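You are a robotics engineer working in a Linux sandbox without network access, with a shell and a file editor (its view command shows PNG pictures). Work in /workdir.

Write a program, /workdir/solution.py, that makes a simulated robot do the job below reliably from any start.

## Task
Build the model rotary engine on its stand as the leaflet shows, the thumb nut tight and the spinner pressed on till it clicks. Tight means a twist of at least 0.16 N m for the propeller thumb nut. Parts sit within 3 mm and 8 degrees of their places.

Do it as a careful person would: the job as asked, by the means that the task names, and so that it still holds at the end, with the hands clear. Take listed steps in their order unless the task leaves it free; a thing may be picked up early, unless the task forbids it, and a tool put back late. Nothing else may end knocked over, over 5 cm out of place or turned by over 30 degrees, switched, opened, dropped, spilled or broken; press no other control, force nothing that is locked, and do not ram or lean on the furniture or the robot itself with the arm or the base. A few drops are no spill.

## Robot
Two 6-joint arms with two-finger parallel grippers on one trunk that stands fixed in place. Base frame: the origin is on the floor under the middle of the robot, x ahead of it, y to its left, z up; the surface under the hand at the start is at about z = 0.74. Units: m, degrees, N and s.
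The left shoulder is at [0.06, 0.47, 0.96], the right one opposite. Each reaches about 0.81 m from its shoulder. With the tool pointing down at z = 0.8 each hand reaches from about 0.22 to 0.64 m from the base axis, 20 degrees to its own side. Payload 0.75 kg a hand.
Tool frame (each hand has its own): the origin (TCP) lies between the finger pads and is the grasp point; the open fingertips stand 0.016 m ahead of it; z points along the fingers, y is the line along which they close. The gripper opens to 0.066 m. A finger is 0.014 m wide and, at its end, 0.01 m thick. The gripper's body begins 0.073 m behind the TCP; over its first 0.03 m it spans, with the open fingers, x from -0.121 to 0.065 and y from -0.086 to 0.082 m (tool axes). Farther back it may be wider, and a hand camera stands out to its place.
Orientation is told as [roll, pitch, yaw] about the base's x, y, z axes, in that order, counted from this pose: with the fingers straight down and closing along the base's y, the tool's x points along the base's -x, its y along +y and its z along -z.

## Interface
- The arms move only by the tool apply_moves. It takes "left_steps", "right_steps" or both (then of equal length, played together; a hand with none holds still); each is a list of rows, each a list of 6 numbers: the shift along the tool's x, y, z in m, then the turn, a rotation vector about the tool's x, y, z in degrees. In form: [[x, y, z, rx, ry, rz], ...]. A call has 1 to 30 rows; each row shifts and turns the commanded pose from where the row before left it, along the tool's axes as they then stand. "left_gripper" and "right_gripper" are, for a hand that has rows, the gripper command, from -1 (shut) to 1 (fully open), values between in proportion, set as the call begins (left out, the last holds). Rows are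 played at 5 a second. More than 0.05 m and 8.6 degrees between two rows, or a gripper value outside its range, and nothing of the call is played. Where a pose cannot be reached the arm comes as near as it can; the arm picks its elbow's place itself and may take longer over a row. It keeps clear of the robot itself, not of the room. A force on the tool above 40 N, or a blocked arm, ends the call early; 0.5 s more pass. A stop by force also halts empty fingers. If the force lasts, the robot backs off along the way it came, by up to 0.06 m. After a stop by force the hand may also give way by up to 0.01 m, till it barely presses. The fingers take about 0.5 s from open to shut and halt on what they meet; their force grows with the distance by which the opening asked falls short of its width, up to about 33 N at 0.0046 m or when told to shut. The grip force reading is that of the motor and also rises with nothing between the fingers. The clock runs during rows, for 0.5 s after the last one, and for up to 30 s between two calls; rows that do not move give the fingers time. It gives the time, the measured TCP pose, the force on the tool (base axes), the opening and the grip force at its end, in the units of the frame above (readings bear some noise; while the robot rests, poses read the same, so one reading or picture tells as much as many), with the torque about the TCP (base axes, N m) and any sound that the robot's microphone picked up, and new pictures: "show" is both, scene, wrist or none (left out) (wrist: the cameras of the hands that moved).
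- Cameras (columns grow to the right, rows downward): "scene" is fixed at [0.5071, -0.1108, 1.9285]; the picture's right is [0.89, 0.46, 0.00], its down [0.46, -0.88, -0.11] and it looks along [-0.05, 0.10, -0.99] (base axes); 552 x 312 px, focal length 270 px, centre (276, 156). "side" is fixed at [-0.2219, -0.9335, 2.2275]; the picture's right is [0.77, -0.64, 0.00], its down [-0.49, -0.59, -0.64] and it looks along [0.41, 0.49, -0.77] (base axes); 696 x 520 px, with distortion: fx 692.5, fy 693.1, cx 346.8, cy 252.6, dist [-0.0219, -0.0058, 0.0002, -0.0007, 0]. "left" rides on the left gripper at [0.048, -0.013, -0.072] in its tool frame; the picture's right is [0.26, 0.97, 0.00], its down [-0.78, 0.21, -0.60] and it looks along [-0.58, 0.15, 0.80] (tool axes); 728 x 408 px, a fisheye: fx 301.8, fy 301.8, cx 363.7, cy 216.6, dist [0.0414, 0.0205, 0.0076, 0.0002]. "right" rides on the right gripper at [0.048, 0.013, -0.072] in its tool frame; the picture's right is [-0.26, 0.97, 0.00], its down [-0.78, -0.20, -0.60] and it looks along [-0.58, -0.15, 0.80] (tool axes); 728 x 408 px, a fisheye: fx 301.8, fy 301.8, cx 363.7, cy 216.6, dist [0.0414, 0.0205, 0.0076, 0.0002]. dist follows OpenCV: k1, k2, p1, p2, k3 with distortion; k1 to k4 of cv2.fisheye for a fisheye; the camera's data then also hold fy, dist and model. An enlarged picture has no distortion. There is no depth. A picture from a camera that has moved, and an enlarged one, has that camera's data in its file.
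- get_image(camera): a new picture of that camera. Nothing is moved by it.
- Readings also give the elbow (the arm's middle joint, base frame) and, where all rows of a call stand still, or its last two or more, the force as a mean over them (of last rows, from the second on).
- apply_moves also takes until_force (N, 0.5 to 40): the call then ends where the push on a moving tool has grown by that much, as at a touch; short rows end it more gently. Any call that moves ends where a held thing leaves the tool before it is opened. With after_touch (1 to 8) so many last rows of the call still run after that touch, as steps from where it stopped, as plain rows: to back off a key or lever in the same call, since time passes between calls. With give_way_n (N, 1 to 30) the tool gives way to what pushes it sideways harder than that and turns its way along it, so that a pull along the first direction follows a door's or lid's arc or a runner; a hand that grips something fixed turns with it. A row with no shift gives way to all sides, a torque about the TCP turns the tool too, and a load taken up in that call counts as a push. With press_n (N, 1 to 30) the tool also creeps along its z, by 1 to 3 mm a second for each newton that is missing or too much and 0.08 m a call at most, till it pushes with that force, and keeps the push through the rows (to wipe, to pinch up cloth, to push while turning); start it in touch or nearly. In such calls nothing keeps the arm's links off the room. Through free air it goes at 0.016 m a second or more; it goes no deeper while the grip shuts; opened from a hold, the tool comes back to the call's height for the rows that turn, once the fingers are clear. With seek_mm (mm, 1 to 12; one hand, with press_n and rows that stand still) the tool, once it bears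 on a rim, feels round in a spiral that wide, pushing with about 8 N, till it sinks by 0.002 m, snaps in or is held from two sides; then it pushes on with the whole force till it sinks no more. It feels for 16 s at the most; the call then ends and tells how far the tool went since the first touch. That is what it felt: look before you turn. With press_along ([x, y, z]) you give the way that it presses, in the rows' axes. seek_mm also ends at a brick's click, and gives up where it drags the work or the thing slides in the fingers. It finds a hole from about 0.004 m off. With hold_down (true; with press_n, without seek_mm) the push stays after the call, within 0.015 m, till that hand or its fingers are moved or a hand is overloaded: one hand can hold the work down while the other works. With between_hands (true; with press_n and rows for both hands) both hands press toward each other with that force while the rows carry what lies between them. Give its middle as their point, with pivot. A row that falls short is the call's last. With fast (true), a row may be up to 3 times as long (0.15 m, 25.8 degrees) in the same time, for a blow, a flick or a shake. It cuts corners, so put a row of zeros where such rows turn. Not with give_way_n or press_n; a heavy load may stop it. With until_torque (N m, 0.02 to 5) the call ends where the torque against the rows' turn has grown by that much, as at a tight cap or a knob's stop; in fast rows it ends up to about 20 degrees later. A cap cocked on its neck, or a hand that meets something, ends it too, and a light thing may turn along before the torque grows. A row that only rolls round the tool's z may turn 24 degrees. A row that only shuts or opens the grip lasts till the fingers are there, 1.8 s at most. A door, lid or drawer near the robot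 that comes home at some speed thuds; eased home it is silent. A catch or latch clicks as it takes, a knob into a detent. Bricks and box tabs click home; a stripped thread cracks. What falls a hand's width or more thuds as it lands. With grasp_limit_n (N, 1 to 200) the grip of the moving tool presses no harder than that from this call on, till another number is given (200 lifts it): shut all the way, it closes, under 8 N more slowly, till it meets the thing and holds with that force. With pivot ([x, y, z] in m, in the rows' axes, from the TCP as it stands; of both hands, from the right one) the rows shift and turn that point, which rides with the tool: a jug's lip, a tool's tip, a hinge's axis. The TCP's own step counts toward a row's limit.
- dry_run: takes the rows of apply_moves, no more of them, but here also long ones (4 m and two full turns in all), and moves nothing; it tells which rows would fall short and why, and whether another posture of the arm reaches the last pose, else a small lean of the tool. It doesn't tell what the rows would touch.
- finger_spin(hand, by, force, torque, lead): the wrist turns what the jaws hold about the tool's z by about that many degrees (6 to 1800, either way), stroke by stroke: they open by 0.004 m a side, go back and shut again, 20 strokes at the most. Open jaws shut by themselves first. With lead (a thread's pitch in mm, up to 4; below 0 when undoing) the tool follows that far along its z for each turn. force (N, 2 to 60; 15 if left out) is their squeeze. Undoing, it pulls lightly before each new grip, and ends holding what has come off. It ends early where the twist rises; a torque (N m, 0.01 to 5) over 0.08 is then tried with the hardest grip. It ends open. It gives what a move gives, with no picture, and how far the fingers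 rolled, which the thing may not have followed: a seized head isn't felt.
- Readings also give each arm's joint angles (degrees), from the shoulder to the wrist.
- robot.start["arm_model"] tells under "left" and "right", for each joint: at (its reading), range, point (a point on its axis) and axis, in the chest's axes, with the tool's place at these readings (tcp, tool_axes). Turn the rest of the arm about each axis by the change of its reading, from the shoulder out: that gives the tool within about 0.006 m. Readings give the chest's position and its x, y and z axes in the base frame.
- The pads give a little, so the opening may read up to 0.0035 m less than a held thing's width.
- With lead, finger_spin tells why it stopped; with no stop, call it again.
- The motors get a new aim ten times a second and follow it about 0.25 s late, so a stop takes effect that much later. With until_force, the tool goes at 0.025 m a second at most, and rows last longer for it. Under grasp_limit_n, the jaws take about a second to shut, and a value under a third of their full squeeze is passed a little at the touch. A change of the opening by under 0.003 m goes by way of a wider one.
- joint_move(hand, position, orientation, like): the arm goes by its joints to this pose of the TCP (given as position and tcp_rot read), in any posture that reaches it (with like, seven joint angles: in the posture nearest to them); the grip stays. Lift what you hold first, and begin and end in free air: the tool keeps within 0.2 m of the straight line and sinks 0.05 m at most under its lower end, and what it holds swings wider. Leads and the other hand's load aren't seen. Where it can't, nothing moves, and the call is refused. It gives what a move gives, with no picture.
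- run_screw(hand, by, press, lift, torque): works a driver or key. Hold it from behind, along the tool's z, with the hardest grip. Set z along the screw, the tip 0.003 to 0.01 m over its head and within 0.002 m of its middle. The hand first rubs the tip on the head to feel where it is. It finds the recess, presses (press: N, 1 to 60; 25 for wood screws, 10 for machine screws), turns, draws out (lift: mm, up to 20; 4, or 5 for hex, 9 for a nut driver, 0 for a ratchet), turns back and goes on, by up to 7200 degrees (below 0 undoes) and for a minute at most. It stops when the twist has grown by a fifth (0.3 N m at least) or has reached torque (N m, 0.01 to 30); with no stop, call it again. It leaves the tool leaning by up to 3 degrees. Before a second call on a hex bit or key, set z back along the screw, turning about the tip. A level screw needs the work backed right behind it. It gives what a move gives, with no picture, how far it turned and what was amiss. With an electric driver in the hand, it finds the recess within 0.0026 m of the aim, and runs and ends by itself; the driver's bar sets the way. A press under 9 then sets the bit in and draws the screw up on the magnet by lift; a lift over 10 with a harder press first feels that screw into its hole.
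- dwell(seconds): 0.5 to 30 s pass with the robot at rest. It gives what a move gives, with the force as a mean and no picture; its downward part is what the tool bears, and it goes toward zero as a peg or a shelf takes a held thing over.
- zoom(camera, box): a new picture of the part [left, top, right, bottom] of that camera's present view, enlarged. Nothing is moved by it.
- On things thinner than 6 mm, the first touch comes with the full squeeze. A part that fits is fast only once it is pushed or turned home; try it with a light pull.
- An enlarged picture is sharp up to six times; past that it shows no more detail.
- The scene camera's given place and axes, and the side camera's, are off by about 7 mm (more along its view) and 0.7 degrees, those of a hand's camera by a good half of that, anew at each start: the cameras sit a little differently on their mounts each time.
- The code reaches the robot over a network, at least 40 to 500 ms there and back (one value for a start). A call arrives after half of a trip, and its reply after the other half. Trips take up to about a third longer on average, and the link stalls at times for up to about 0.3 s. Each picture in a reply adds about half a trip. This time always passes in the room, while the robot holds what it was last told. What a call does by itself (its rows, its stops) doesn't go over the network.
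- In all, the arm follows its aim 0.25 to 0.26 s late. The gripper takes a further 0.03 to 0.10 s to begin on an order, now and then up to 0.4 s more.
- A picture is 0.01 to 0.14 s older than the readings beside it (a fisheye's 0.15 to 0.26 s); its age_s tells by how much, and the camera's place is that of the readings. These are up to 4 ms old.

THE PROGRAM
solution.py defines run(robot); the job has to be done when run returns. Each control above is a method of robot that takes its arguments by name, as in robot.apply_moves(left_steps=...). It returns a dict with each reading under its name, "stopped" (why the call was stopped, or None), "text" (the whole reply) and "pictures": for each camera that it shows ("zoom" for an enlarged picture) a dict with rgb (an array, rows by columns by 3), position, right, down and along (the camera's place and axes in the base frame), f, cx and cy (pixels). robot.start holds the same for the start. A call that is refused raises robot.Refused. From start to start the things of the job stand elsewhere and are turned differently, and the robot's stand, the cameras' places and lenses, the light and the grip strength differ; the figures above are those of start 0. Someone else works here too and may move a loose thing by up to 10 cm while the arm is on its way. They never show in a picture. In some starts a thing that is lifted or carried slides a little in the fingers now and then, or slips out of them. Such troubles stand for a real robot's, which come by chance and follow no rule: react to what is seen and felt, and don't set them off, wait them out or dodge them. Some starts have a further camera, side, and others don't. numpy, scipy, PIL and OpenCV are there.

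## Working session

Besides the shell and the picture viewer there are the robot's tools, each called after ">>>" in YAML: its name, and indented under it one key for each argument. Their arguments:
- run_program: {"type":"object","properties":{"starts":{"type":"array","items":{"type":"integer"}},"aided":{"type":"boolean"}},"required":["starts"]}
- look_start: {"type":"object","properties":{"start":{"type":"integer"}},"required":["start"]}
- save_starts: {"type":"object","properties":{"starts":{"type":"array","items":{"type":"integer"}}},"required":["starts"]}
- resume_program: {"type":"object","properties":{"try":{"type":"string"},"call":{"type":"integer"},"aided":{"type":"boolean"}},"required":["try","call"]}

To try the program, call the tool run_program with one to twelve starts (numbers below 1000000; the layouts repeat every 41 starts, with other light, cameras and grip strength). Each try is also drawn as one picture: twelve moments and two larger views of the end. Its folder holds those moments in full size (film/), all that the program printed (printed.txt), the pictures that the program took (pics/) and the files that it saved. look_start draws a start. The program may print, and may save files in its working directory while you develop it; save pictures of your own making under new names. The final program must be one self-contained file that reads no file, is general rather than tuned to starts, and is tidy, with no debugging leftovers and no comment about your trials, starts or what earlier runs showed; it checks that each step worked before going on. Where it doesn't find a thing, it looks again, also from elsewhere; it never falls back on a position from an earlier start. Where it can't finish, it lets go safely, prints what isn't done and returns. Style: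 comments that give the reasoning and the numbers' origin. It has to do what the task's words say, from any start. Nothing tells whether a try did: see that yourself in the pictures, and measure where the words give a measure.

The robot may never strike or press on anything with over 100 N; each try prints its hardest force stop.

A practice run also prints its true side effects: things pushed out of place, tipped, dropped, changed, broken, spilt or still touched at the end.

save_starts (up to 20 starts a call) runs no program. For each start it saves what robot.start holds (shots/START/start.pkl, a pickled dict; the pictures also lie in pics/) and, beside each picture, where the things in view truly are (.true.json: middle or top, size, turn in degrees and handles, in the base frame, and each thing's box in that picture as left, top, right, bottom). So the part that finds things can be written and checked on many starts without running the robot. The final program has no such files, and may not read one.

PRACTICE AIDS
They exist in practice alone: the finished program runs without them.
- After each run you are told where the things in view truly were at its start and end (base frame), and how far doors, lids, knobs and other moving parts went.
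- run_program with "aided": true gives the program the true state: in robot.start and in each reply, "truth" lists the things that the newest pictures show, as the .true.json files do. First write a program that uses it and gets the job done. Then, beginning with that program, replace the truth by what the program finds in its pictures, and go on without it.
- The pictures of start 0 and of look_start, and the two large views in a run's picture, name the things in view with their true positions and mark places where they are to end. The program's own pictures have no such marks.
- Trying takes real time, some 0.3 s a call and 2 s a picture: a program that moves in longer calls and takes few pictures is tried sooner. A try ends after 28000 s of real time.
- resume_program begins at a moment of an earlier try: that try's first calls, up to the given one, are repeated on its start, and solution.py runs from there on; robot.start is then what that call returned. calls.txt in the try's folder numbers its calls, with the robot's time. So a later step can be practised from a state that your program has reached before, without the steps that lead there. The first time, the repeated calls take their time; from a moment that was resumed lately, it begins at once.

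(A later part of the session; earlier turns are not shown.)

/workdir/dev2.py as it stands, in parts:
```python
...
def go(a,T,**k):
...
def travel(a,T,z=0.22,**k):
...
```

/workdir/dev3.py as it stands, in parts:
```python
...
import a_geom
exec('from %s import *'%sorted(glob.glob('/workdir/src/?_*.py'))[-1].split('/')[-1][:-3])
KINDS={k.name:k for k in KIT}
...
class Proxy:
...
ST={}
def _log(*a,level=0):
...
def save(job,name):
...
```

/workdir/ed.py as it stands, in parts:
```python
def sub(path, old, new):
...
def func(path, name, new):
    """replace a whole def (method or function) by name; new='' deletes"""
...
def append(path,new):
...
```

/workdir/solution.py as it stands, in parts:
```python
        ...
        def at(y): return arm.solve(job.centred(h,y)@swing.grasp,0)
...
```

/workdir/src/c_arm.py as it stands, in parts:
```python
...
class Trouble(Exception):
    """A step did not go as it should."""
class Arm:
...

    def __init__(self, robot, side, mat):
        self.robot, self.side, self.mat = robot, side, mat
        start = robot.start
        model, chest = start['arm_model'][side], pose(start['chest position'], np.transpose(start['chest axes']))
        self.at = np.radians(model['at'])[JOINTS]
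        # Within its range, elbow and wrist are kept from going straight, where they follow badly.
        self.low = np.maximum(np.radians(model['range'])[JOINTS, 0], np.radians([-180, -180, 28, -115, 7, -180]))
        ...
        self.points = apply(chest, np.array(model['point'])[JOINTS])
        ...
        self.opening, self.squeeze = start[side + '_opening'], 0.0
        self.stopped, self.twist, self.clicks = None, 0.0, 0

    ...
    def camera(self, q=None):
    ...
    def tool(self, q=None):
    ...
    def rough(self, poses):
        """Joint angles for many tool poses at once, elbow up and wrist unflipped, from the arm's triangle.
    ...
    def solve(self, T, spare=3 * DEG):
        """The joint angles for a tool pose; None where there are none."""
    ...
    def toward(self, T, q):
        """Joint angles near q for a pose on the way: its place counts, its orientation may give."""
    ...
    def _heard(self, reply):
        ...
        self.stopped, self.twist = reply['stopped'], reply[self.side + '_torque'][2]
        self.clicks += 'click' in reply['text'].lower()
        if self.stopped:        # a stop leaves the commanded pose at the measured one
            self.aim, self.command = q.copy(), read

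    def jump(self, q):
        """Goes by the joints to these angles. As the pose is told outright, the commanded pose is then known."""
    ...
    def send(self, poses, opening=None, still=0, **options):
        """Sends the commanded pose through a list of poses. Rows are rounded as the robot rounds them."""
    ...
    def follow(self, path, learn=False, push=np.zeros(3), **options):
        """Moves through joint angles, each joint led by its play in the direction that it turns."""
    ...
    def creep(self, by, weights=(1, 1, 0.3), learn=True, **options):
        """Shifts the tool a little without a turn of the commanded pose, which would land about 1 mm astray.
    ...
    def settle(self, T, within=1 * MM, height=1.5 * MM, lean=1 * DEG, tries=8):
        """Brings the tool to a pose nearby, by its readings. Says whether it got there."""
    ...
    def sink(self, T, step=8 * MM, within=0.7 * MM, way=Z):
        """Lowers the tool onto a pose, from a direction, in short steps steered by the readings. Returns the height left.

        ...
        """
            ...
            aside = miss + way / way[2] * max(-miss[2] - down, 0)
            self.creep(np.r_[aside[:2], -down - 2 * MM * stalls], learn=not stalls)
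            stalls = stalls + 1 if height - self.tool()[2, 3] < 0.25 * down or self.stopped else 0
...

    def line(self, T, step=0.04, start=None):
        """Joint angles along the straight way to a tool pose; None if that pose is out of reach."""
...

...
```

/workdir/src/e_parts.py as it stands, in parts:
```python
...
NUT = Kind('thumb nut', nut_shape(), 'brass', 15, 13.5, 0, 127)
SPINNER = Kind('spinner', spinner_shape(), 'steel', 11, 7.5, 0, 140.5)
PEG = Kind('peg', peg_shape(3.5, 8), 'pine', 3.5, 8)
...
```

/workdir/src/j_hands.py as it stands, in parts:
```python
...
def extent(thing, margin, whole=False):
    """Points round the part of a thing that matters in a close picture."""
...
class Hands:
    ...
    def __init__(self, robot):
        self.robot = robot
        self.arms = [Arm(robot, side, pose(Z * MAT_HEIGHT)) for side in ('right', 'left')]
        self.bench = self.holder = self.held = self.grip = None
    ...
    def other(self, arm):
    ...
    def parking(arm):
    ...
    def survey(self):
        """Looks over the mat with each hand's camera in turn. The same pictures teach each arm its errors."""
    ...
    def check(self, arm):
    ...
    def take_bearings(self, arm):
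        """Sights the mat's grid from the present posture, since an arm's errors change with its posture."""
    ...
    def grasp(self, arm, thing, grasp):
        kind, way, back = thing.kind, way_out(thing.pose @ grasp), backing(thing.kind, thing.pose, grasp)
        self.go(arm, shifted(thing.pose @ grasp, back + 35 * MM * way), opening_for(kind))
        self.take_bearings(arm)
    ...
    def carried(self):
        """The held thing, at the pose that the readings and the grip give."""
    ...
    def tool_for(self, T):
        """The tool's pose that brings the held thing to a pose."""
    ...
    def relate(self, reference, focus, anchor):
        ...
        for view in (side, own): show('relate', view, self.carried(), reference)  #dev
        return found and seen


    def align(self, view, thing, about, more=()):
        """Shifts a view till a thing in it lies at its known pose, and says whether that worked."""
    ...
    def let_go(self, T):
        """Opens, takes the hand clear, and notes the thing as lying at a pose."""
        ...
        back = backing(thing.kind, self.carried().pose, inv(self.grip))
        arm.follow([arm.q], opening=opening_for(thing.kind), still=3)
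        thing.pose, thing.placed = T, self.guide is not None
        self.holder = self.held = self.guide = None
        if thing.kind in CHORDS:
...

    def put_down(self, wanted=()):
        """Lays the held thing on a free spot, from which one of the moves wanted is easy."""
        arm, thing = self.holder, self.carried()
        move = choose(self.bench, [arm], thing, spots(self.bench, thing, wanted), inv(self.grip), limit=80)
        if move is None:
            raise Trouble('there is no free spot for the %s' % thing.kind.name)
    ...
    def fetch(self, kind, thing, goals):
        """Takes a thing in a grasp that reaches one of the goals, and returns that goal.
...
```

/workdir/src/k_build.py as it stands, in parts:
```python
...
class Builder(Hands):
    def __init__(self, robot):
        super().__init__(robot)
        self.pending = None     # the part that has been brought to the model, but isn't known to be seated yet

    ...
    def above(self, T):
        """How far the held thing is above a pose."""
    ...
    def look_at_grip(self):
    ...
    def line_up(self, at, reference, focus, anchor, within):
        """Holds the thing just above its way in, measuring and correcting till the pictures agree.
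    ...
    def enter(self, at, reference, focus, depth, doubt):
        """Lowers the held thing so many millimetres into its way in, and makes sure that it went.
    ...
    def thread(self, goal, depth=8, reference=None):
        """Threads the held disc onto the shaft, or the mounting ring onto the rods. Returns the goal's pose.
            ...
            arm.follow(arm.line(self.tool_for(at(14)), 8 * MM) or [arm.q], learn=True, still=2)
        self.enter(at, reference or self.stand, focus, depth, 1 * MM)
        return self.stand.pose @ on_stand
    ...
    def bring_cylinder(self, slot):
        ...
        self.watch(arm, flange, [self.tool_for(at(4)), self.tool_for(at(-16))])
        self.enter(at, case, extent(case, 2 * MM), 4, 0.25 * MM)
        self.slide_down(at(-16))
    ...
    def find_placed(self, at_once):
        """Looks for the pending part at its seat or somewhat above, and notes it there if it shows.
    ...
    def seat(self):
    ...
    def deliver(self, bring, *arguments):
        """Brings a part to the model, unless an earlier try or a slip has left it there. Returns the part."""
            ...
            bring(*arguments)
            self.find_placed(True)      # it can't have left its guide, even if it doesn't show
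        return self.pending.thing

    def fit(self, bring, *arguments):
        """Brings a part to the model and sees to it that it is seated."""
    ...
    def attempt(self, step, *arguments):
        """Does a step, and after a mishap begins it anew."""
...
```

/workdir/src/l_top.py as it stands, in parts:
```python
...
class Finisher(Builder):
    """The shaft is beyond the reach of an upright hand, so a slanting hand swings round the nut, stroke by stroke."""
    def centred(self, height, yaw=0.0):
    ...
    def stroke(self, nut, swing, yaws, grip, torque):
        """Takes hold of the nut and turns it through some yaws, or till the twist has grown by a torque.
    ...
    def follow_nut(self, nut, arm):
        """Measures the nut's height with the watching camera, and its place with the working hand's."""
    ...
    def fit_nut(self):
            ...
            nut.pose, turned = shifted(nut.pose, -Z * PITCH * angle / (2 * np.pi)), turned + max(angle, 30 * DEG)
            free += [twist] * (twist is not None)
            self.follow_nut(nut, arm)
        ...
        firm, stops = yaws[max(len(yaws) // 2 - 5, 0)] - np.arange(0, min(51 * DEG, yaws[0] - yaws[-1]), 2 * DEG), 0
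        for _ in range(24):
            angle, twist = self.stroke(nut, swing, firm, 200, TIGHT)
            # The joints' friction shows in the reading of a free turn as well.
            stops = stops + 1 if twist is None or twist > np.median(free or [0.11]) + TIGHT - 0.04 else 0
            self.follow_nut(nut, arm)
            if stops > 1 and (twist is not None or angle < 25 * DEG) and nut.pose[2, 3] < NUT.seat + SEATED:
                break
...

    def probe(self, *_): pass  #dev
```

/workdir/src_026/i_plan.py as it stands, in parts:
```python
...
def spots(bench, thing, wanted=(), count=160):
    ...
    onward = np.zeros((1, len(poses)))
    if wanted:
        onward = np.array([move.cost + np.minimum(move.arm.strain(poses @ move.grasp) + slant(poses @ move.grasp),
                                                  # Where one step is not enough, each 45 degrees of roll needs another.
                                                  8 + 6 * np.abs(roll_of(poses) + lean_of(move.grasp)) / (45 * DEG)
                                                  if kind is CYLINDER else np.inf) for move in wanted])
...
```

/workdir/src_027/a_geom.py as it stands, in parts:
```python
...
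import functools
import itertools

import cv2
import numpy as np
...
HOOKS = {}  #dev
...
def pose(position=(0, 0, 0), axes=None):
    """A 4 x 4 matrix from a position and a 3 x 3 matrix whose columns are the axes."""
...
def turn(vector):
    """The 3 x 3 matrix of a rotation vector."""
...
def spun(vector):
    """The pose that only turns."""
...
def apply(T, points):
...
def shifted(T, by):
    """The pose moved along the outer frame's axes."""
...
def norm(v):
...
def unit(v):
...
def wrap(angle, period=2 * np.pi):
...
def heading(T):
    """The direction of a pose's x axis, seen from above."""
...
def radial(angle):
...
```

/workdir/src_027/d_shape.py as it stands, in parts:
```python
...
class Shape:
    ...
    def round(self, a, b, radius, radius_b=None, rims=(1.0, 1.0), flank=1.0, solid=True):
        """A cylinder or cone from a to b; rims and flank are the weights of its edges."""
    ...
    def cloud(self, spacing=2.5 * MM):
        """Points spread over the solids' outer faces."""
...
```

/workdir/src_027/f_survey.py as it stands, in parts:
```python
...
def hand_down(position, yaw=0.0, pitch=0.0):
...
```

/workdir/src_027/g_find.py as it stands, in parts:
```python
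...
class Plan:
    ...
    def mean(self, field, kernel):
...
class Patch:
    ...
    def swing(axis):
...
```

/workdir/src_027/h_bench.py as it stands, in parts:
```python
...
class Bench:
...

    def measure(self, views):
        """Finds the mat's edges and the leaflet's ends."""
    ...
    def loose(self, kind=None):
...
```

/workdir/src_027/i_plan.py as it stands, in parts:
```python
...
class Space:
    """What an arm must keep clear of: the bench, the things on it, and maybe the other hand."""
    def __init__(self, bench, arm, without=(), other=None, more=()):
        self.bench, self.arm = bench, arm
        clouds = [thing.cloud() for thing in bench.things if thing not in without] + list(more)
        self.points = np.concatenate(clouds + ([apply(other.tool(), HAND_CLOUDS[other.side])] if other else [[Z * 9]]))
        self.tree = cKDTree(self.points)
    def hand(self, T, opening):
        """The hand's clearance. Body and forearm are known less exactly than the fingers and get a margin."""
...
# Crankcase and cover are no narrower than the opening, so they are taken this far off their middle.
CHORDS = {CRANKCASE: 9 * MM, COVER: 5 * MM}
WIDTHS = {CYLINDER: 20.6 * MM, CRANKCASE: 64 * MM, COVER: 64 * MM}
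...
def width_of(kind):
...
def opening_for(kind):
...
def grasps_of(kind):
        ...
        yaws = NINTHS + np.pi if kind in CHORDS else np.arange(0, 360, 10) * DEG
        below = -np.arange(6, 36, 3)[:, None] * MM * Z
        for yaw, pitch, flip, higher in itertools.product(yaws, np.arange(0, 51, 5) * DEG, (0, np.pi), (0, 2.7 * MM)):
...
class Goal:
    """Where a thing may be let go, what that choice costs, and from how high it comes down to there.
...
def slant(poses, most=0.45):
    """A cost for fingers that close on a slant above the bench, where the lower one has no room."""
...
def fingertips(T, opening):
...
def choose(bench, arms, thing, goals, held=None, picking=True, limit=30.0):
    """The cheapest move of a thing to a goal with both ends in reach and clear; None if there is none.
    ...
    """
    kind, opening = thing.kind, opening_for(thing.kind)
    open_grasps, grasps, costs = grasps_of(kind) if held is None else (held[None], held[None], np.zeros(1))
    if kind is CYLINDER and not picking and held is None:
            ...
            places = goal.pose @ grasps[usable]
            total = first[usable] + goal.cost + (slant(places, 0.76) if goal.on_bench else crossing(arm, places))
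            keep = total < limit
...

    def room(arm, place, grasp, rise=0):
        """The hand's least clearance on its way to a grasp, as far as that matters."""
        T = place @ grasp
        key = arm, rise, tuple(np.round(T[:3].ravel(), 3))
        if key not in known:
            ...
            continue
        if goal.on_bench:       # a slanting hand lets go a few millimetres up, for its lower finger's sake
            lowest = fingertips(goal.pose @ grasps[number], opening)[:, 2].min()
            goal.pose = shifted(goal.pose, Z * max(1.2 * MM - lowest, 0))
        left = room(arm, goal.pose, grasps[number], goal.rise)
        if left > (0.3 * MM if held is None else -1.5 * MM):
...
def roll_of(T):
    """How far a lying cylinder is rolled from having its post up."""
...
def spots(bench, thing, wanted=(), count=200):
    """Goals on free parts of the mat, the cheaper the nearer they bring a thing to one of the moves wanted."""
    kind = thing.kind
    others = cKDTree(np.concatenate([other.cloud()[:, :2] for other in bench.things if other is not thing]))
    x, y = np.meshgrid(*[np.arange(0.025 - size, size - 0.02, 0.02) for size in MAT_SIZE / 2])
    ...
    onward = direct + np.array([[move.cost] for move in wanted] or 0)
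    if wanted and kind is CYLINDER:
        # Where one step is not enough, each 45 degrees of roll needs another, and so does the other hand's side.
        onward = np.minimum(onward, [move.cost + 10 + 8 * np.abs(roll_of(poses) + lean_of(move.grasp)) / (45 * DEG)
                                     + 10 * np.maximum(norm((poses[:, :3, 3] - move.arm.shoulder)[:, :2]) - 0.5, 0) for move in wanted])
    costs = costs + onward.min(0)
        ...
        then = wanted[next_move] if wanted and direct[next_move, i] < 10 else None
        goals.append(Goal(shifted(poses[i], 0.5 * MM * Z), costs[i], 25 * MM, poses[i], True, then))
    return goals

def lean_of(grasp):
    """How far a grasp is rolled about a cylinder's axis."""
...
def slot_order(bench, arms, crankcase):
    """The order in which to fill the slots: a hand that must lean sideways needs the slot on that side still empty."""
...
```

View /workdir/v/a.png

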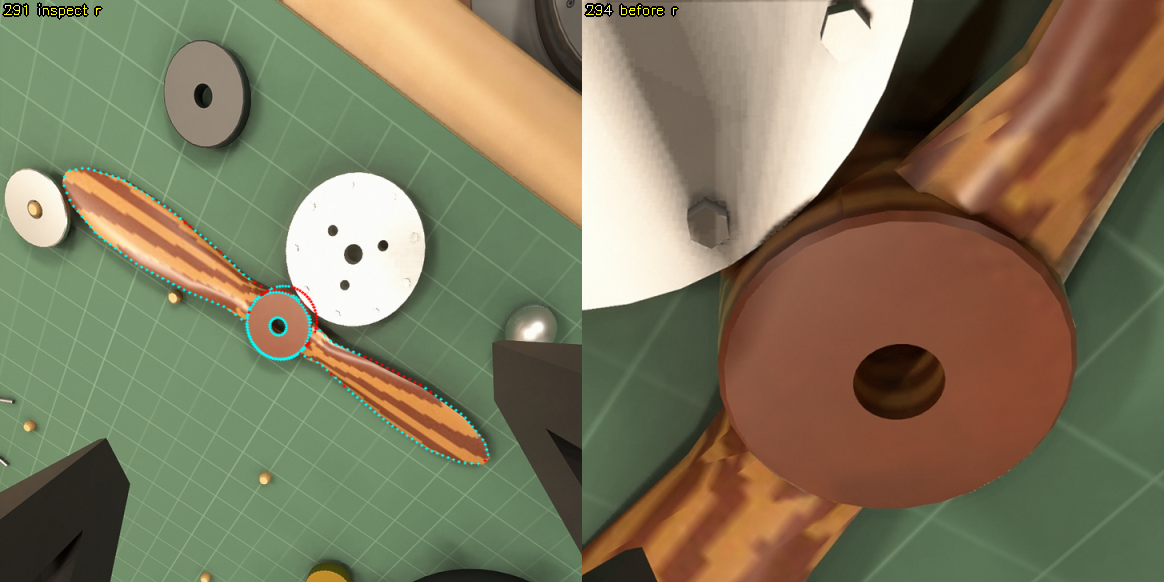

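```bash
cd /workdir; for d in runs/0{1,2}*_start*; do [ -f $d/log.txt ] && grep -B3 -E "slipped out|leaves the tool|left the" $d/log.txt | grep -v pic | cut -c1-150 | sed "s|^|${d#runs/} |" | grep -E "slipp|left the|!!" ; done | head -30; ls runs/027_start209; grep -n -iE "slip|left" runs/027_start209/calls.txt | grep -v left_ | head -5 | cut -c1-200
```

```text
024_start4 0|141|251     !! [] stopped in row 8 (left hand): the held thing left the tool; the commanded pose is now the measured one
024_start4     raise Trouble('the %s slipped out of the fingers' % self.held.kind.name)
024_start4 c_arm.Trouble: the intake pipe ring slipped out of the fingers
025_start47 0|200|307     !! [] stopped in row 8 (right hand): the held thing left the tool; the commanded pose is now the measured one
025_start47 0|200|307 TROUBLE the crankcase slipped out of the fingers
025_start48 0|273|399 TROUBLE the crankcase cover slipped out of the fingers
025_start48 0|303|437 TROUBLE the crankcase cover slipped out of the fingers
025_start48     raise Trouble('the %s slipped out of the fingers' % self.held.kind.name)
025_start48 c_arm.Trouble: the crankcase cover slipped out of the fingers
025_start86 0|264|387     !! [] stopped in row 5 (left hand): the held thing left the tool; the commanded pose is now the measured one
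025_start86 0|264|387 TROUBLE the crankcase cover slipped out of the fingers
025_start86 0|291|433 TROUBLE the crankcase cover slipped out of the fingers
025_start86 0|317|477 TROUBLE the crankcase cover slipped out of the fingers
026_start47 0|204|305     !! [] stopped in row 8 (right hand): the held thing left the tool; the commanded pose is now the measured one
026_start47 0|204|305 TROUBLE the crankcase slipped out of the fingers
026_start48 0|704|944     !! [] stopped in row 14 (right hand): the held thing left the tool; the commanded pose is now the measured one
026_start48 0|704|944 TROUBLE the push rod ring slipped out of the fingers
027_start124 0|308|515     !! [] stopped in row 4 (right hand): the held thing left the tool; the commanded pose is now the measured one
027_start124 0|308|515 TROUBLE the crankcase cover slipped out of the fingers
027_start124 0|979|1716     !! [] stopped in row 8 (left hand): the held thing left the tool; the commanded pose is now the measured one
027_start206 0|1963|3011     !! [] stopped in row 13 (right hand): the held thing left the tool; the commanded pose is now the measured one
027_start206 0|1963|3011 TROUBLE the cylinder slipped out of the fingers
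027_start206     raise Trouble('the %s slipped out of the fingers' % self.held.kind.name)
027_start206 c_arm.Trouble: the cylinder slipped out of the fingers
027_start209 0|1426|1807     !! [] stopped in row 6 (left hand): the held thing left the tool; the commanded pose is now the measured one
027_start209 0|1426|1807 TROUBLE the crankcase cover slipped out of the fingers
027_start209 0|1516|1925 TROUBLE the crankcase cover slipped out of the fingers
027_start214 0|170|307     !! [] stopped in row 8 (left hand): the held thing left the tool; the commanded pose is now the measured one
027_start214 0|170|307 TROUBLE the intake pipe ring slipped out of the fingers
027_start43 0|311|696     !! [] stopped in row 3 (left hand): the held thing left the tool; the commanded pose is now the measured one
calls.txt
ck_boss.pkl
ck_cover.pkl
ck_crankcase.pkl
ck_cylinders.pkl
ck_intake.pkl
ck_mounting.pkl
ck_propeller.pkl
ck_ring.pkl
ck_survey.pkl
film
film.png
im000.jpg
im001.jpg
im002.jpg
im003.jpg
im004.jpg
im005.jpg
im006.jpg
im007.jpg
im008.jpg
im009.jpg
im010.jpg
im011.jpg
im012.jpg
im013.jpg
im014.jpg
im015.jpg
im016.jpg
im017.jpg
im018.jpg
im019.jpg
im020.jpg
im021.jpg
im022.jpg
im023.jpg
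im024.jpg
im025.jpg
im026.jpg
im027.jpg
im028.jpg
im029.jpg
im030.jpg
im031.jpg
im032.jpg
im033.jpg
im034.jpg
im035.jpg
im036.jpg
im037.jpg
im038.jpg
im039.jpg
im040.jpg
im041.jpg
im042.jpg
im043.jpg
im044.jpg
im045.jpg
im046.jpg
im047.jpg
im048.jpg
im049.jpg
im050.jpg
im051.jpg
im052.jpg
im053.jpg
im054.jpg
im055.jpg
im056.jpg
im057.jpg
im058.jpg
im059.jpg
im060.jpg
im061.jpg
im062.jpg
im063.jpg
im064.jpg
im065.jpg
im066.jpg
im067.jpg
im068.jpg
im069.jpg
im070.jpg
im071.jpg
im072.jpg
im073.jpg
im074.jpg
im075.jpg
im076.jpg
im077.jpg
im078.jpg
im079.jpg
im080.jpg
im081.jpg
im082.jpg
im083.jpg
im084.jpg
im085.jpg
im086.jpg
im087.jpg
im088.jpg
im089.jpg
im090.jpg
im091.jpg
im092.jpg
im093.jpg
im094.jpg
im095.jpg
im096.jpg
im097.jpg
im098.jpg
im099.jpg
im100.jpg
im101.jpg
im102.jpg
im103.jpg
im104.jpg
im105.jpg
im106.jpg
im107.jpg
im108.jpg
im109.jpg
im110.jpg
im111.jpg
im112.jpg
im113.jpg
im114.jpg
im115.jpg
im116.jpg
im117.jpg
im118.jpg
im119.jpg
im120.jpg
im121.jpg
im122.jpg
im123.jpg
im124.jpg
im125.jpg
im126.jpg
im127.jpg
im128.jpg
im129.jpg
im130.jpg
im131.jpg
im132.jpg
im133.jpg
im134.jpg
im135.jpg
im136.jpg
im137.jpg
im138.jpg
im139.jpg
im140.jpg
im141.jpg
im142.jpg
im143.jpg
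im144.jpg
im145.jpg
im146.jpg
im147.jpg
im148.jpg
im149.jpg
im150.jpg
im151.jpg
im152.jpg
im153.jpg
im154.jpg
im155.jpg
im156.jpg
im157.jpg
im158.jpg
im159.jpg
im160.jpg
im161.jpg
im162.jpg
im163.jpg
im164.jpg
im165.jpg
im166.jpg
im167.jpg
im168.jpg
im169.jpg
im170.jpg
im171.jpg
im172.jpg
im173.jpg
im174.jpg
im175.jpg
im176.jpg
im177.jpg
im178.jpg
im179.jpg
im180.jpg
im181.jpg
im182.jpg
im183.jpg
im184.jpg
im185.jpg
im186.jpg
im187.jpg
im188.jpg
im189.jpg
im190.jpg
im191.jpg
im192.jpg
im193.jpg
im194.jpg
im195.jpg
im196.jpg
im197.jpg
im198.jpg
im199.jpg
im200.jpg
im201.jpg
im202.jpg
im203.jpg
im204.jpg
im205.jpg
im206.jpg
im207.jpg
im208.jpg
im209.jpg
im210.jpg
im211.jpg
im212.jpg
im213.jpg
im214.jpg
im215.jpg
im216.jpg
im217.jpg
im218.jpg
im219.jpg
im220.jpg
im221.jpg
im222.jpg
im223.jpg
im224.jpg
im225.jpg
im226.jpg
im227.jpg
im228.jpg
im229.jpg
im230.jpg
im231.jpg
im232.jpg
im233.jpg
im234.jpg
im235.jpg
im236.jpg
im237.jpg
im238.jpg
im239.jpg
im240.jpg
im241.jpg
im242.jpg
im243.jpg
im244.jpg
im245.jpg
im246.jpg
im247.jpg
im248.jpg
im249.jpg
im250.jpg
im251.jpg
im252.jpg
im253.jpg
im254.jpg
im255.jpg
im256.jpg
im257.jpg
im258.jpg
im259.jpg
im260.jpg
im261.jpg
im262.jpg
im263.jpg
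im264.jpg
im265.jpg
im266.jpg
im267.jpg
im268.jpg
im269.jpg
im270.jpg
im271.jpg
im272.jpg
im273.jpg
im274.jpg
im275.jpg
im276.jpg
im277.jpg
im278.jpg
im279.jpg
im280.jpg
im281.jpg
im282.jpg
im283.jpg
im284.jpg
im285.jpg
im286.jpg
im287.jpg
im288.jpg
im289.jpg
im290.jpg
im291.jpg
im292.jpg
im293.jpg
im294.jpg
im295.jpg
im296.jpg
im297.jpg
im298.jpg
im299.jpg
im300.jpg
im301.jpg
im302.jpg
im303.jpg
im304.jpg
im305.jpg
im306.jpg
im307.jpg
im308.jpg
im309.jpg
im310.jpg
im311.jpg
im312.jpg
im313.jpg
im314.jpg
im315.jpg
im316.jpg
im317.jpg
im318.jpg
im319.jpg
im320.jpg
im321.jpg
im322.jpg
im323.jpg
im324.jpg
im325.jpg
im326.jpg
im327.jpg
im328.jpg
im329.jpg
im330.jpg
im331.jpg
im332.jpg
im333.jpg
im334.jpg
im335.jpg
im336.jpg
im337.jpg
im338.jpg
im339.jpg
im340.jpg
im341.jpg
im342.jpg
im343.jpg
im344.jpg
im345.jpg
im346.jpg
im347.jpg
im348.jpg
im349.jpg
im350.jpg
im351.jpg
im352.jpg
im353.jpg
im354.jpg
im355.jpg
im356.jpg
im357.jpg
im358.jpg
im359.jpg
im360.jpg
im361.jpg
im362.jpg
im363.jpg
im364.jpg
im365.jpg
im366.jpg
im367.jpg
im368.jpg
im369.jpg
im370.jpg
im371.jpg
im372.jpg
im373.jpg
im374.jpg
im375.jpg
im376.jpg
im377.jpg
im378.jpg
im379.jpg
im380.jpg
im381.jpg
im382.jpg
im383.jpg
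im384.jpg
im385.jpg
im386.jpg
im387.jpg
im388.jpg
im389.jpg
im390.jpg
im391.jpg
im392.jpg
im393.jpg
im394.jpg
im395.jpg
im396.jpg
im397.jpg
im398.jpg
im399.jpg
im400.jpg
im401.jpg
im402.jpg
im403.jpg
im404.jpg
im405.jpg
im406.jpg
im407.jpg
im408.jpg
im409.jpg
im410.jpg
im411.jpg
im412.jpg
im413.jpg
im414.jpg
im415.jpg
im416.jpg
im417.jpg
im418.jpg
im419.jpg
im420.jpg
im421.jpg
im422.jpg
im423.jpg
im424.jpg
im425.jpg
im426.jpg
im427.jpg
im428.jpg
im429.jpg
im430.jpg
log.txt
pics
printed.txt
solution.py
views.pkl
```

```bash
cd /workdir; rm -rf src_030; cp -r src src_030; cat > /tmp/e1.py <<'EOF'
from ed import *
# --- sounds
sub('a_geom','import itertools\n','import itertools\nimport re\n')
sub('c_arm','def __init__(self, robot, side, mat):\n        self.robot, self.side, self.mat = robot, side, mat','def __init__(self, robot, side, mat, sounds):\n        self.robot, self.side, self.mat, self.sounds = robot, side, mat, sounds')
sub('c_arm','self.stopped, self.twist, self.clicks = None, 0.0, 0','self.stopped, self.twist = None, 0.0')
sub('c_arm',"        self.clicks += 'click' in reply['text'].lower()\n","        self.sounds += re.findall(r'\\w+', ' '.join(re.findall(r'^heard:(.*)', reply['text'], re.MULTILINE)))\n")
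sub('j_hands',"        self.robot = robot\n        self.arms = [Arm(robot, side, pose(Z * MAT_HEIGHT)) for","        self.robot, self.sounds = robot, []\n        self.arms = [Arm(robot, side, pose(Z * MAT_HEIGHT), self.sounds) for")
# --- sink, stir
sub('c_arm',"self.creep(np.r_[aside[:2], -down - 2 * MM * stalls], learn=not stalls)","self.creep(np.r_[aside[:2] * (not stalls), -down - 2 * MM * stalls], learn=not stalls)")
sub('c_arm',"    def line(self, T, step=0.04, start=None):",'''    def stir(self, T, radius, first):
        """Lowers the tool onto a pose while it goes to and fro in a star round it, beginning in a direction."""
        start = self.tool()[2, 3] - T[2, 3]
        for i in range(8):
            miss = gap(self.tool(), shifted(T, radius * radial(first + i * 225 * DEG) + Z * start * (7 - i) / 8))[:3]
            self.creep(np.r_[miss[:2], np.clip(miss[2], -1.5 * MM, 0)], learn=False)
            log('   stir', gap(T, self.tool()) / U, self.stopped or '', level=2)  #dev
            if self.stopped:
                return

    def line(self, T, step=0.04, start=None):''')
# --- mat's edge
sub('h_bench',"    def measure(self, views):",'''    def edge(self):
        """Points along the mat's edge, which a finger may meet with its flank."""
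        corners = self.middle + np.c_[MAT_SIZE / 2 * [[1, 1], [1, -1], [-1, -1], [-1, 1]], np.zeros(4)]
        return np.concatenate([np.linspace(a, b, int(norm(b - a) / (3 * MM))) for a, b in zip(corners, np.roll(corners, 1, 0))])

    def measure(self, views):''')
sub('i_plan',"if thing not in without] + list(more)","if thing not in without] + [bench.edge(), *more]")
sub('i_plan',"self.points = np.concatenate(clouds + ([apply(other.tool(), HAND_CLOUDS[other.side])] if other else [[Z * 9]]))","self.points = np.concatenate(clouds + ([apply(other.tool(), HAND_CLOUDS[other.side])] if other else []))")
sub('i_plan',"CHORDS = {CRANKCASE: 9 * MM, COVER: 5 * MM}","CHORDS = {CRANKCASE: 8 * MM, COVER: 2 * MM}")
sub('i_plan',"        below = -np.arange(6, 36, 3)","        yaws = yaws[np.abs(np.cos(yaws)) > 0.85] if kind is PROPELLER else yaws      # well clear of the blades\n        below = -np.arange(6, 36, 3)")
# --- putting down
func('i_plan','opening_for','''def opening_for(kind, laying=False):
    """How far the fingers open for a kind. Laying a cylinder down, a slanting hand has little room for its lower finger."""
    return min(width_of(kind) + ((4 if laying else 8) if kind is CYLINDER else 11) * MM, FULL_OPENING)
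''')
sub('i_plan',"slant(places, 0.76) if goal.on_bench","slant(places, 0.6) if goal.on_bench")
sub('i_plan','''    def room(arm, place, grasp, rise=0):
        """The hand's least clearance on its way to a grasp, as far as that matters."""
        T = place @ grasp
        key = arm, rise, tuple(np.round(T[:3].ravel(), 3))''','''    def room(arm, place, grasp, rise=0, laying=False):
        """The hand's least clearance on its way to a grasp, as far as that matters."""
        T, opening = place @ grasp, opening_for(kind, laying)
        key = arm, rise, tuple(np.round(T[:3].ravel(), 3))''')
sub('i_plan',"    kind, opening = thing.kind, opening_for(thing.kind)\n","    kind = thing.kind\n")
sub('i_plan','''        if goal.on_bench:       # a slanting hand lets go a few millimetres up, for its lower finger's sake
            lowest = fingertips(goal.pose @ grasps[number], opening)[:, 2].min()
            goal.pose = shifted(goal.pose, Z * max(1.2 * MM - lowest, 0))
        left = room(arm, goal.pose, grasps[number], goal.rise)''','''        if goal.on_bench:       # a slanting hand lets go a little above the mat, for its lower finger's sake
            fall = max(0.6 * MM - fingertips(goal.pose @ grasps[number], opening_for(kind, True))[:, 2].min(), 0)
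            goal.pose, cost = shifted(goal.pose, Z * fall), cost + fall / (2 * MM)
        left = room(arm, goal.pose, grasps[number], goal.rise, goal.on_bench)''')
sub('i_plan','''    if wanted and kind is CYLINDER:
        # Where one step is not enough, each 45 degrees of roll needs another, and so does the other hand's side.
        onward = np.minimum(onward, [move.cost + 10 + 8 * np.abs(roll_of(poses) + lean_of(move.grasp)) / (45 * DEG)
''','''    if wanted:
        # Where one step is not enough, the other hand's side needs another, and so does each 45 degrees of roll.
        onward = np.minimum(onward, [move.cost + 10 + 8 * (kind is CYLINDER) * np.abs(roll_of(poses) + lean_of(move.grasp)) / (45 * DEG)
''')
sub('i_plan','''        goals.append(Goal(shifted(poses[i], 0.5 * MM * Z), costs[i], 25 * MM, poses[i], True, then))
''','''        # A cylinder that is let go less than half way to the next flat rolls onto this one by itself.
        for short in (0, -13, 13) if kind is CYLINDER else (0,):
            goals.append(Goal(shifted(poses[i] @ spun(X * short * DEG), 0.5 * MM * Z), costs[i] + abs(short) / 13, 25 * MM, poses[i], True, then))
''')
sub('j_hands','''        arm.follow([arm.q], opening=opening_for(thing.kind), still=3)
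        thing.pose, thing.placed = T, self.guide is not None
''','''        placed = self.guide is not None and self.carried().pose[2, 3] < self.guide[2, 3] - 6 * MM      # too deep to fall off
        arm.follow([arm.q], opening=opening_for(thing.kind, self.guide is None), still=3)
        thing.pose, thing.placed = T, placed
''')
sub('j_hands','''        move = choose(self.bench, [arm], thing, spots(self.bench, thing, wanted), inv(self.grip), limit=80)
''','''        goals = spots(self.bench, thing, wanted)
        move = (choose(self.bench, [arm], thing, goals, inv(self.grip), limit=80)
                or choose(self.bench, [arm], thing, [self.askew(goal) for goal in goals], inv(self.grip), limit=80))
''')
sub('j_hands',"    def put_down(self, wanted=()):",'''    def askew(self, goal):
        """A goal on the mat for a thing that sits crooked in the fingers: an upright hand lets go as it touches."""
        kind = self.held.kind
        T = hand_down(0 * Z, heading(goal.seat) - heading(hand_down(0 * Z) @ self.grip)) @ self.grip
        by = (apply(goal.seat, kind.middle) - apply(T, kind.middle)) * [1, 1, 0] + Z * (0.5 * MM - apply(T, kind.cloud)[:, 2].min())
        return Goal(shifted(T, by), goal.cost, goal.rise, goal.seat, True)

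    def put_down(self, wanted=()):''')
sub('j_hands',"        return found and seen\n\n\n","        return found and seen\n\n")
# --- entry
func('k_build','enter','''    def enter(self, at, end, reference, focus, depth, doubt):
        """Lowers the held thing so many millimetres into its way in to an end pose, and makes sure that it went.

        What lands on a rim either holds the hand up or tips between the fingers, which only a picture tells.
        The other hand's camera is unsure along its line of sight, by doubt, so further tries vary the aim that way.
        """
        arm, anchor, kind = self.holder, reference.pose, self.held.kind
        sight = unit((self.other(arm).camera()[:3, 3] - focus.mean(0)) * [1, 1, 0])
        self.take_bearings(arm)
        for tries, aside in enumerate(np.array([0, 1, -1, 0, 2, -2])[:, None] * doubt * sight):
            def aim(height):
                return shifted(at(height), aside)

            self.line_up(aim, reference, focus, anchor, 0.45 * MM)
            self.guide = at(0)
            if kind is CYLINDER:        # the slot leaves 0.4 mm a side and has no chamfer, so the flange feels for it
                arm.sink(self.tool_for(aim(-1)), 2.4 * MM, 0.7 * MM)
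                arm.stir(self.tool_for(aim(-3)), 1.3 * MM, heading(at(0)) + np.pi + tries)
            arm.sink(self.tool_for(aim(-depth)), (0.4 * depth + 0.8) * MM, 0.7 * MM)
            self.check(arm)
            felt = gap(at(0), self.carried().pose) / U  #dev
            self.look_at_grip()
            log(' entry', felt[:3], 'seen', gap(at(0), self.carried().pose) / U)  #dev
            if self.above(at(0)) < -0.55 * depth * MM:
                return
            arm.follow(arm.line(self.tool_for(at(8)), 4 * MM) or [arm.q], still=2)
            T = self.tool_for(end)
            if arm.solve(T, 0) is None or Space(self.bench, arm, [self.held]).hand(T, opening_for(kind)) < -2 * MM:
                raise Trouble('the %s has shifted too far in the fingers' % kind.name)
        raise Trouble('the %s does not find its way in' % kind.name)
''')
sub('k_build',"self.enter(at, reference or self.stand, focus, depth, 1 * MM)","self.enter(at, goal.pose, reference or self.stand, focus, depth, 1 * MM)")
sub('k_build',"self.enter(at, case, extent(case, 2 * MM), 4, 0.25 * MM)","self.enter(at, at(-16), case, extent(case, 2 * MM), 4, 0.25 * MM)")
sub('k_build','''            self.find_placed(True)      # it can't have left its guide, even if it doesn't show
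        return''','''            self.find_placed(True)
            if not self.pending.thing.placed:
                raise Trouble('the %s is not on the model' % self.pending.thing.kind.name)
        return''')
# --- nut and spinner
sub('e_parts',"'steel', 11, 7.5, 0, 140.5)","'steel', 11, 7.5, 0, 143.7)")
func('l_top','stroke','''    def stroke(self, nut, swing, yaws, grip, torque, most=np.inf):
        """Takes hold of the nut and turns it through some yaws, or till the twist has grown by a torque.

        With most, it goes a few degrees at a time, and also ends where the twist reads more than that.
        Returns the angle turned, and the twist last read, which counts as infinite if it stopped the turn.
        """
        arm, start = swing.arm, self.centred(nut.pose[2, 3], yaws[0]) @ swing.grasp

        def path(angles, lift=0.0):
            return [arm.toward(T, arm.rough(T)) for T in (self.centred(nut.pose[2, 3] + lift, yaw) @ swing.grasp for yaw in angles)]

        def yaw_now():
            return np.mean(swing.yaws) + wrap(heading(arm.tool() @ inv(swing.grasp)) - np.mean(swing.yaws))

        arm.follow(path(np.linspace(yaw_now(), yaws[0], int(abs(yaws[0] - yaw_now()) / (8 * DEG)) + 2)[1:], 4 * MM), still=1)
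        if not arm.settle(start, 1.2 * MM, 1.5 * MM, 2 * DEG):
            arm.jump(arm.aim)       # a stop may have left the commanded pose elsewhere than it is reckoned
            arm.settle(start, 1.2 * MM, 1.5 * MM, 2 * DEG)
        self.check(arm)
        before = gap(self.centred(nut.pose[2, 3], yaws[0]), arm.tool() @ inv(swing.grasp)) / U  #dev
        arm.send([], opening=0, still=4, grasp_limit_n=grip)
        width, tw = arm.opening, []  #dev
        rows = 4 if most < np.inf else len(yaws)
        for first in range(1, len(yaws), rows) if arm.opening > 2 * NUT.radius - 4.5 * MM else ():
            # Till the thread has caught, the nut needs a little push.
            arm.follow(path(yaws[first:first + rows]), push=-Z * (0.5 + self.bench.setbacks) * (nut.pose[2, 3] > THREAD_TOP - PITCH),
                       until_torque=torque)
            tw.append(arm.twist)  #dev
            if arm.stopped or arm.twist > most:
                break
        turned, twist = yaws[0] - yaw_now(), np.inf if 'torque' in (arm.stopped or '') else arm.twist
        log(' stroke %.0f' % (turned / DEG), twist, tw, 'op %.1f %.1f' % (width / MM, arm.opening / MM), before[:3], gap(self.centred(nut.pose[2, 3], yaw_now()), arm.tool() @ inv(swing.grasp))[:3] / MM, 'h %.2f' % (nut.pose[2, 3] / MM))  #dev
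        held = arm.opening > 2 * NUT.radius - 5 * MM and (twist == np.inf or not arm.stopped)
        arm.follow([arm.q], opening=NUT_OPENING, still=2, grasp_limit_n=200)
        if not held:
            raise Trouble('the fingers lose the thumb nut')
        return turned, twist
''')
sub('l_top',"free += [twist] * (twist is not None)","free += [twist] * int(0 < twist < 0.2)")
sub('l_top','''        for _ in range(24):
            angle, twist = self.stroke(nut, swing, firm, 200, TIGHT)
            # The joints' friction shows in the reading of a free turn as well.
            stops = stops + 1 if twist is None or twist > np.median(free or [0.11]) + TIGHT - 0.04 else 0
            self.follow_nut(nut, arm)
            if stops > 1 and (twist is not None or angle < 25 * DEG) and nut.pose[2, 3] < NUT.seat + SEATED:''','''        most = np.median(free + [0.11]) + TIGHT - 0.03      # the joints' friction shows in the reading of a free turn as well
        for _ in range(24):
            angle, twist = self.stroke(nut, swing, firm, 200, TIGHT, most)
            stops = stops + 1 if twist > most else 0
            self.follow_nut(nut, arm)
            if stops > 1 and angle < 25 * DEG and nut.pose[2, 3] < NUT.seat + SEATED:''')
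sub('l_top','''    def probe(self, *_): pass  #dev''','''    def probe(self, *_): pass  #dev

    def clicked(self):
        """The spinner snaps as it goes home, and pops if it comes off again."""
        return [sound for sound in self.sounds if sound in ('snap', 'click', 'pop')][-1:] in (['snap'], ['click'])

    def press_spinner(self, T):
        """Presses the held spinner on, gently at first, and opens the fingers before they can draw it off again."""
        arm = self.holder
        for force in (1, 2, 3, 4, 6, 8, 11):
            if self.clicked():
                break
            arm.follow([arm.toward(self.tool_for(shifted(T, Z * max(self.above(T) - 2 * MM, 0))), arm.q)], push=-force * Z, still=2)
            log(' press', force, gap(T, self.carried().pose) / U)  #dev
            self.check(arm)
        arm.send([], opening=opening_for(SPINNER), still=3)
        self.let_go(T)

    def bring_spinner(self):
        goals = [Goal(self.centred(SPINNER.seat, yaw), 0, 24 * MM) for yaw in np.arange(0, 360, 10) * DEG]
        goal = self.fetch(SPINNER, next(iter(self.bench.loose(SPINNER)), None), goals)
        self.sounds.clear()
        self.press_spinner(self.thread(goal, 4, self.bench.all(NUT)[0]))

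    def fit_spinner(self):
        spinner = self.deliver(self.bring_spinner)
        if not self.clicked():
            move = choose(self.bench, self.arms, spinner, [Goal(self.seat(), 0, 0)])
            if move is None:
                raise Trouble('no hand can press the spinner on')
            self.grasp(move.arm, spinner, move.grasp)
            self.guide = shifted(self.seat(), Z * (SHAFT_TOP * MM - SPINNER.seat))
            self.press_spinner(self.seat())
            self.find_placed(False)
        if not self.clicked() or spinner.pose[2, 3] > SPINNER.seat + 3 * MM:
            raise Trouble('the spinner does not click on')
        self.pending = None

    # ---- the whole job

    def fit_cylinder(self, number):
        self.slots = self.slots or slot_order(self.bench, self.arms, self.bench.all(CRANKCASE)[0])
        self.fit(self.bring_cylinder, self.slots[number])

    def steps(self):
        """The leaflet's steps in their order, by name."""
        def discs(*kinds):
            return {kind.name: functools.partial(self.fit, self.bring_disc, kind) for kind in kinds}

        return {**discs(RING, INTAKE, CRANKCASE), **{'cylinder %d' % (n + 1): functools.partial(self.fit_cylinder, n) for n in range(9)},
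                **discs(COVER, PUSH_RODS, BOSS, PROPELLER, WASHER), NUT.name: self.fit_nut, SPINNER.name: self.fit_spinner}

    def stand_back(self):
        """Ends with both hands empty and away from the model, whatever went before."""
        for step in ([self.recover] * 2 + [self.lay_down_here] if self.holder else []) + [self.park]:
            try:
                step()
            except (Trouble, self.robot.Refused) as trouble:
                print('While standing back:', trouble)

    def lay_down_here(self):
        """The last resort for a held thing: it is lowered till it touches something, and let go."""
        if self.holder:
            self.holder.sink(shifted(self.holder.tool(), -Z * self.carried().cloud()[:, 2].min()))
            self.let_go(self.carried().pose)

    def park(self):
        for arm in sorted(self.arms, key=lambda arm: -arm.tool()[2, 3]) if self.bench else ():
            self.travel(arm, arm.solve(self.parking(arm)))


def run(robot):
    job = Finisher(robot)
    left = job.steps()
    try:
        job.survey()
        save(job, 'survey')  #dev
        for name, step in list(left.items()):
            log('STEP', name)  #dev
            job.attempt(step)
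            del left[name]
            save(job, name.replace(' ', '_'))  #dev
        print('The engine is built.')
    except (Trouble, robot.Refused) as trouble:
        print('Stopped, because %s. Not done: %s.' % (trouble, ', '.join(left)))
    finally:
        job.stand_back()''')
sub('k_build',"        self.pending = None     # the part","        self.slots = None       # the order in which the crankcase's slots are filled\n        self.pending = None     # the part")
EOF
python3 /tmp/e1.py; grep -n "def P\b\|def P(" -A6 dev2.py; grep -n "def keep" -A10 dev2.py; sed -n 1,12p dev2.py
```

```text
27:def P(*a):
28-    if not _out: _out.append(open('log.txt','w'))
29-    print(*a,file=_out[0],flush=True)
30-U=np.r_[[MM]*3,[DEG]*3]
31-
32-import json
33-def view_png(f):
6:def keep(v,tag,**k):
7-    f='im%03d.jpg'%len(LOG); cv2.imwrite(f,v.rgb[...,::-1],[1,98,cv2.IMWRITE_JPEG_SAMPLING_FACTOR,cv2.IMWRITE_JPEG_SAMPLING_FACTOR_444])
8-    d={a:b for a,b in v.__dict__.items() if a!='rgb' and not a.startswith('_')}; d.update(k,tag=tag,file=os.path.abspath(f)); LOG.append(d); pickle.dump(LOG,open('views.pkl','wb'))
9-def views(run):
10-    out=[]
11-    for d in pickle.load(open(run+'/views.pkl','rb')):
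12-        v=View.__new__(View); v.__dict__.update(d); v._lines=None; v.blind=None; v._slopes={}; v.doubt=np.zeros((6,6)); v.rgb=cv2.imread(d['file'])[...,::-1].copy(); out.append(v)
13-    return out
14-def ball(p,r): return np.array(p)+r*np.r_[np.eye(3),-np.eye(3)]
15-def go(a,T,**k):
16-    path=a.line(T)
import sys,os,pickle; sys.path.insert(0,'/workdir/src')
from d_shape import *
np.set_printoptions(precision=2,suppress=True,linewidth=200)
def down(p,yaw=0,pitch=0,roll=0): return pose(p,turn(Z*yaw*DEG)@turn(-Y*pitch*DEG)@turn(X*roll*DEG)@HAND_DOWN)
LOG=[]
def keep(v,tag,**k):
    f='im%03d.jpg'%len(LOG); cv2.imwrite(f,v.rgb[...,::-1],[1,98,cv2.IMWRITE_JPEG_SAMPLING_FACTOR,cv2.IMWRITE_JPEG_SAMPLING_FACTOR_444])
    d={a:b for a,b in v.__dict__.items() if a!='rgb' and not a.startswith('_')}; d.update(k,tag=tag,file=os.path.abspath(f)); LOG.append(d); pickle.dump(LOG,open('views.pkl','wb'))
def views(run):
    out=[]
    for d in pickle.load(open(run+'/views.pkl','rb')):
        v=View.__new__(View); v.__dict__.update(d); v._lines=None; v.blind=None; v._slopes={}; v.doubt=np.zeros((6,6)); v.rgb=cv2.imread(d['file'])[...,::-1].copy(); out.append(v)
```

```bash
cd /workdir; cat > dev_solution.py <<'EOF'
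import sys; sys.path.insert(0,'/workdir')
from dev3 import *
import l_top, dev3
l_top.save=save
@guarded
def run(robot):
    HOOKS['log']=dev3._log; HOOKS['show']=dev3._show; l_top.print=lambda *a:(dev3._log(*a),print(*a))
    ST['robot']=Proxy(robot); l_top.run(ST['robot'])
EOF
cp dev_solution.py solution.py
cat > build.py <<'EOF'
"""concatenates src/ into final.py without the dev lines"""
import glob,re
out=[]
for f in sorted(glob.glob('/workdir/src/?_*.py')):
    L=[l for l in open(f).read().split('\n') if not l.rstrip().endswith('#dev') and not re.match(r'from [a-z]_\w+ import \*',l)]
    out.append('\n'.join(L).strip('\n'))
s=re.sub(r'\n{4,}','\n\n\n','\n\n\n'.join(out))+'\n'
s=re.sub(r'\n\n\n(    +\S)',r'\n\n\1',s)
head=open('/workdir/header.txt').read() if glob.glob('/workdir/header.txt') else ''
open('/workdir/final.py','w').write(head+s); compile(s,'final','exec'); print(len(s.split('\n')),'lines; longest',max(map(len,s.split('\n'))))
EOF
python3 build.py; df -h /workdir | tail -1; du -sh runs; cat data.py | head -30; (python3 t6.py 0 2 4 5 11 13 > /tmp/t6a 2>&1 & python3 t6.py 14 17 22 31 37 39 > /tmp/t6b 2>&1; wait); cat /tmp/t6a /tmp/t6b | grep -v slid | cut -c1-250
```

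```text
2893 lines; longest 148
/dev/vda        252G  4.0G   78G   5% /
2.3G	runs
from dev2 import *
from f_survey import *
from t4 import arms,mosaic
from sheet import sheet
import glob
S15=[0,2,4,5,11,13,14,17,22,31,37,39]
def load(s,run='015'):
    r='/workdir/runs/%s_start%d'%(run,s); A=arms(r+'/start.pkl'); cal=pickle.load(open(r+'/cal.pkl','rb')); V=views(r)
    for k,a in A.items(): a.errors,a.sightings=cal[k]; a.calibrated=True
    for v in V: v.pose=A[v.side].camera(v.q); v.tool=A[v.side].tool(v.q)
    return A,V
def truth(s):
    T={}
    for f in glob.glob('/workdir/shots/%d/pics/*.true.json'%(s%41)):
        for t in json.load(open(f))['things']: T[(t['name'],tuple(t['centre']))]=t
    return list(T.values())
def tie(A,V):
    from h_bench import Bench,STAND
    p={}
    for side in A:
        b=Bench(V[0].mid); b.search([v for v in V if v.side==side and v.tag=='survey'],[STAND]); p[side]=b.things[0].pose[:3,3]
    d=p['right']-p['left']; sq=np.round(d/GRID)*GRID*[1,1,0]; a=A['left']
    a.sightings=[(q,shifted(C,sq),S) for q,C,S in a.sightings]; a.errors[6:9]+=sq; a.refit(); a.refit()
    for v in V: v.pose=A[v.side].camera(v.q); v.tool=A[v.side].tool(v.q); v.__dict__.pop('fingers',None)
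    return d-sq
NAMES={'mounting ring':'mounting ring','intake pipe ring':'intake pipe ring','crankcase':'crankcase','finned cylinder':'cylinder','crankcase cover':'crankcase cover','push rod ring':'push rod ring','propeller boss':'propeller boss','wooden propeller':'propeller'}
Traceback (most recent call last):
  File "/workdir/t6.py", line 5, in <module>
    A,V=load(s); t0=time.time(); d=tie(A,V); V=[v for v in V if v.tag=='survey']; b=Bench(V[0].mid); b.search(V); dt=time.time()-t0
        ~~~~^^^
  File "/workdir/data.py", line 8, in load
    r='/workdir/runs/%s_start%d'%(run,s); A=arms(r+'/start.pkl'); cal=pickle.load(open(r+'/cal.pkl','rb')); V=views(r)
                                            ~~~~^^^^^^^^^^^^^^^^
  File "/workdir/t4.py", line 5, in arms
    rb=Rb(); rb.start=pickle.load(open(run,'rb')); mat=pose([0,0,0.749]); return {s:Arm(rb,s,mat) for s in('left','right')}
                                                                                    ~~~^^^^^^^^^^
TypeError: Arm.__init__() missing 1 required positional argument: 'sounds'
Traceback (most recent call last):
  File "/workdir/t6.py", line 5, in <module>
    A,V=load(s); t0=time.time(); d=tie(A,V); V=[v for v in V if v.tag=='survey']; b=Bench(V[0].mid); b.search(V); dt=time.time()-t0
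        ~~~~^^^
  File "/workdir/data.py", line 8, in load
    r='/workdir/runs/%s_start%d'%(run,s); A=arms(r+'/start.pkl'); cal=pickle.load(open(r+'/cal.pkl','rb')); V=views(r)
                                            ~~~~^^^^^^^^^^^^^^^^
  File "/workdir/t4.py", line 5, in arms
    rb=Rb(); rb.start=pickle.load(open(run,'rb')); mat=pose([0,0,0.749]); return {s:Arm(rb,s,mat) for s in('left','right')}
                                                                                    ~~~^^^^^^^^^^
TypeError: Arm.__init__() missing 1 required positional argument: 'sounds'
```

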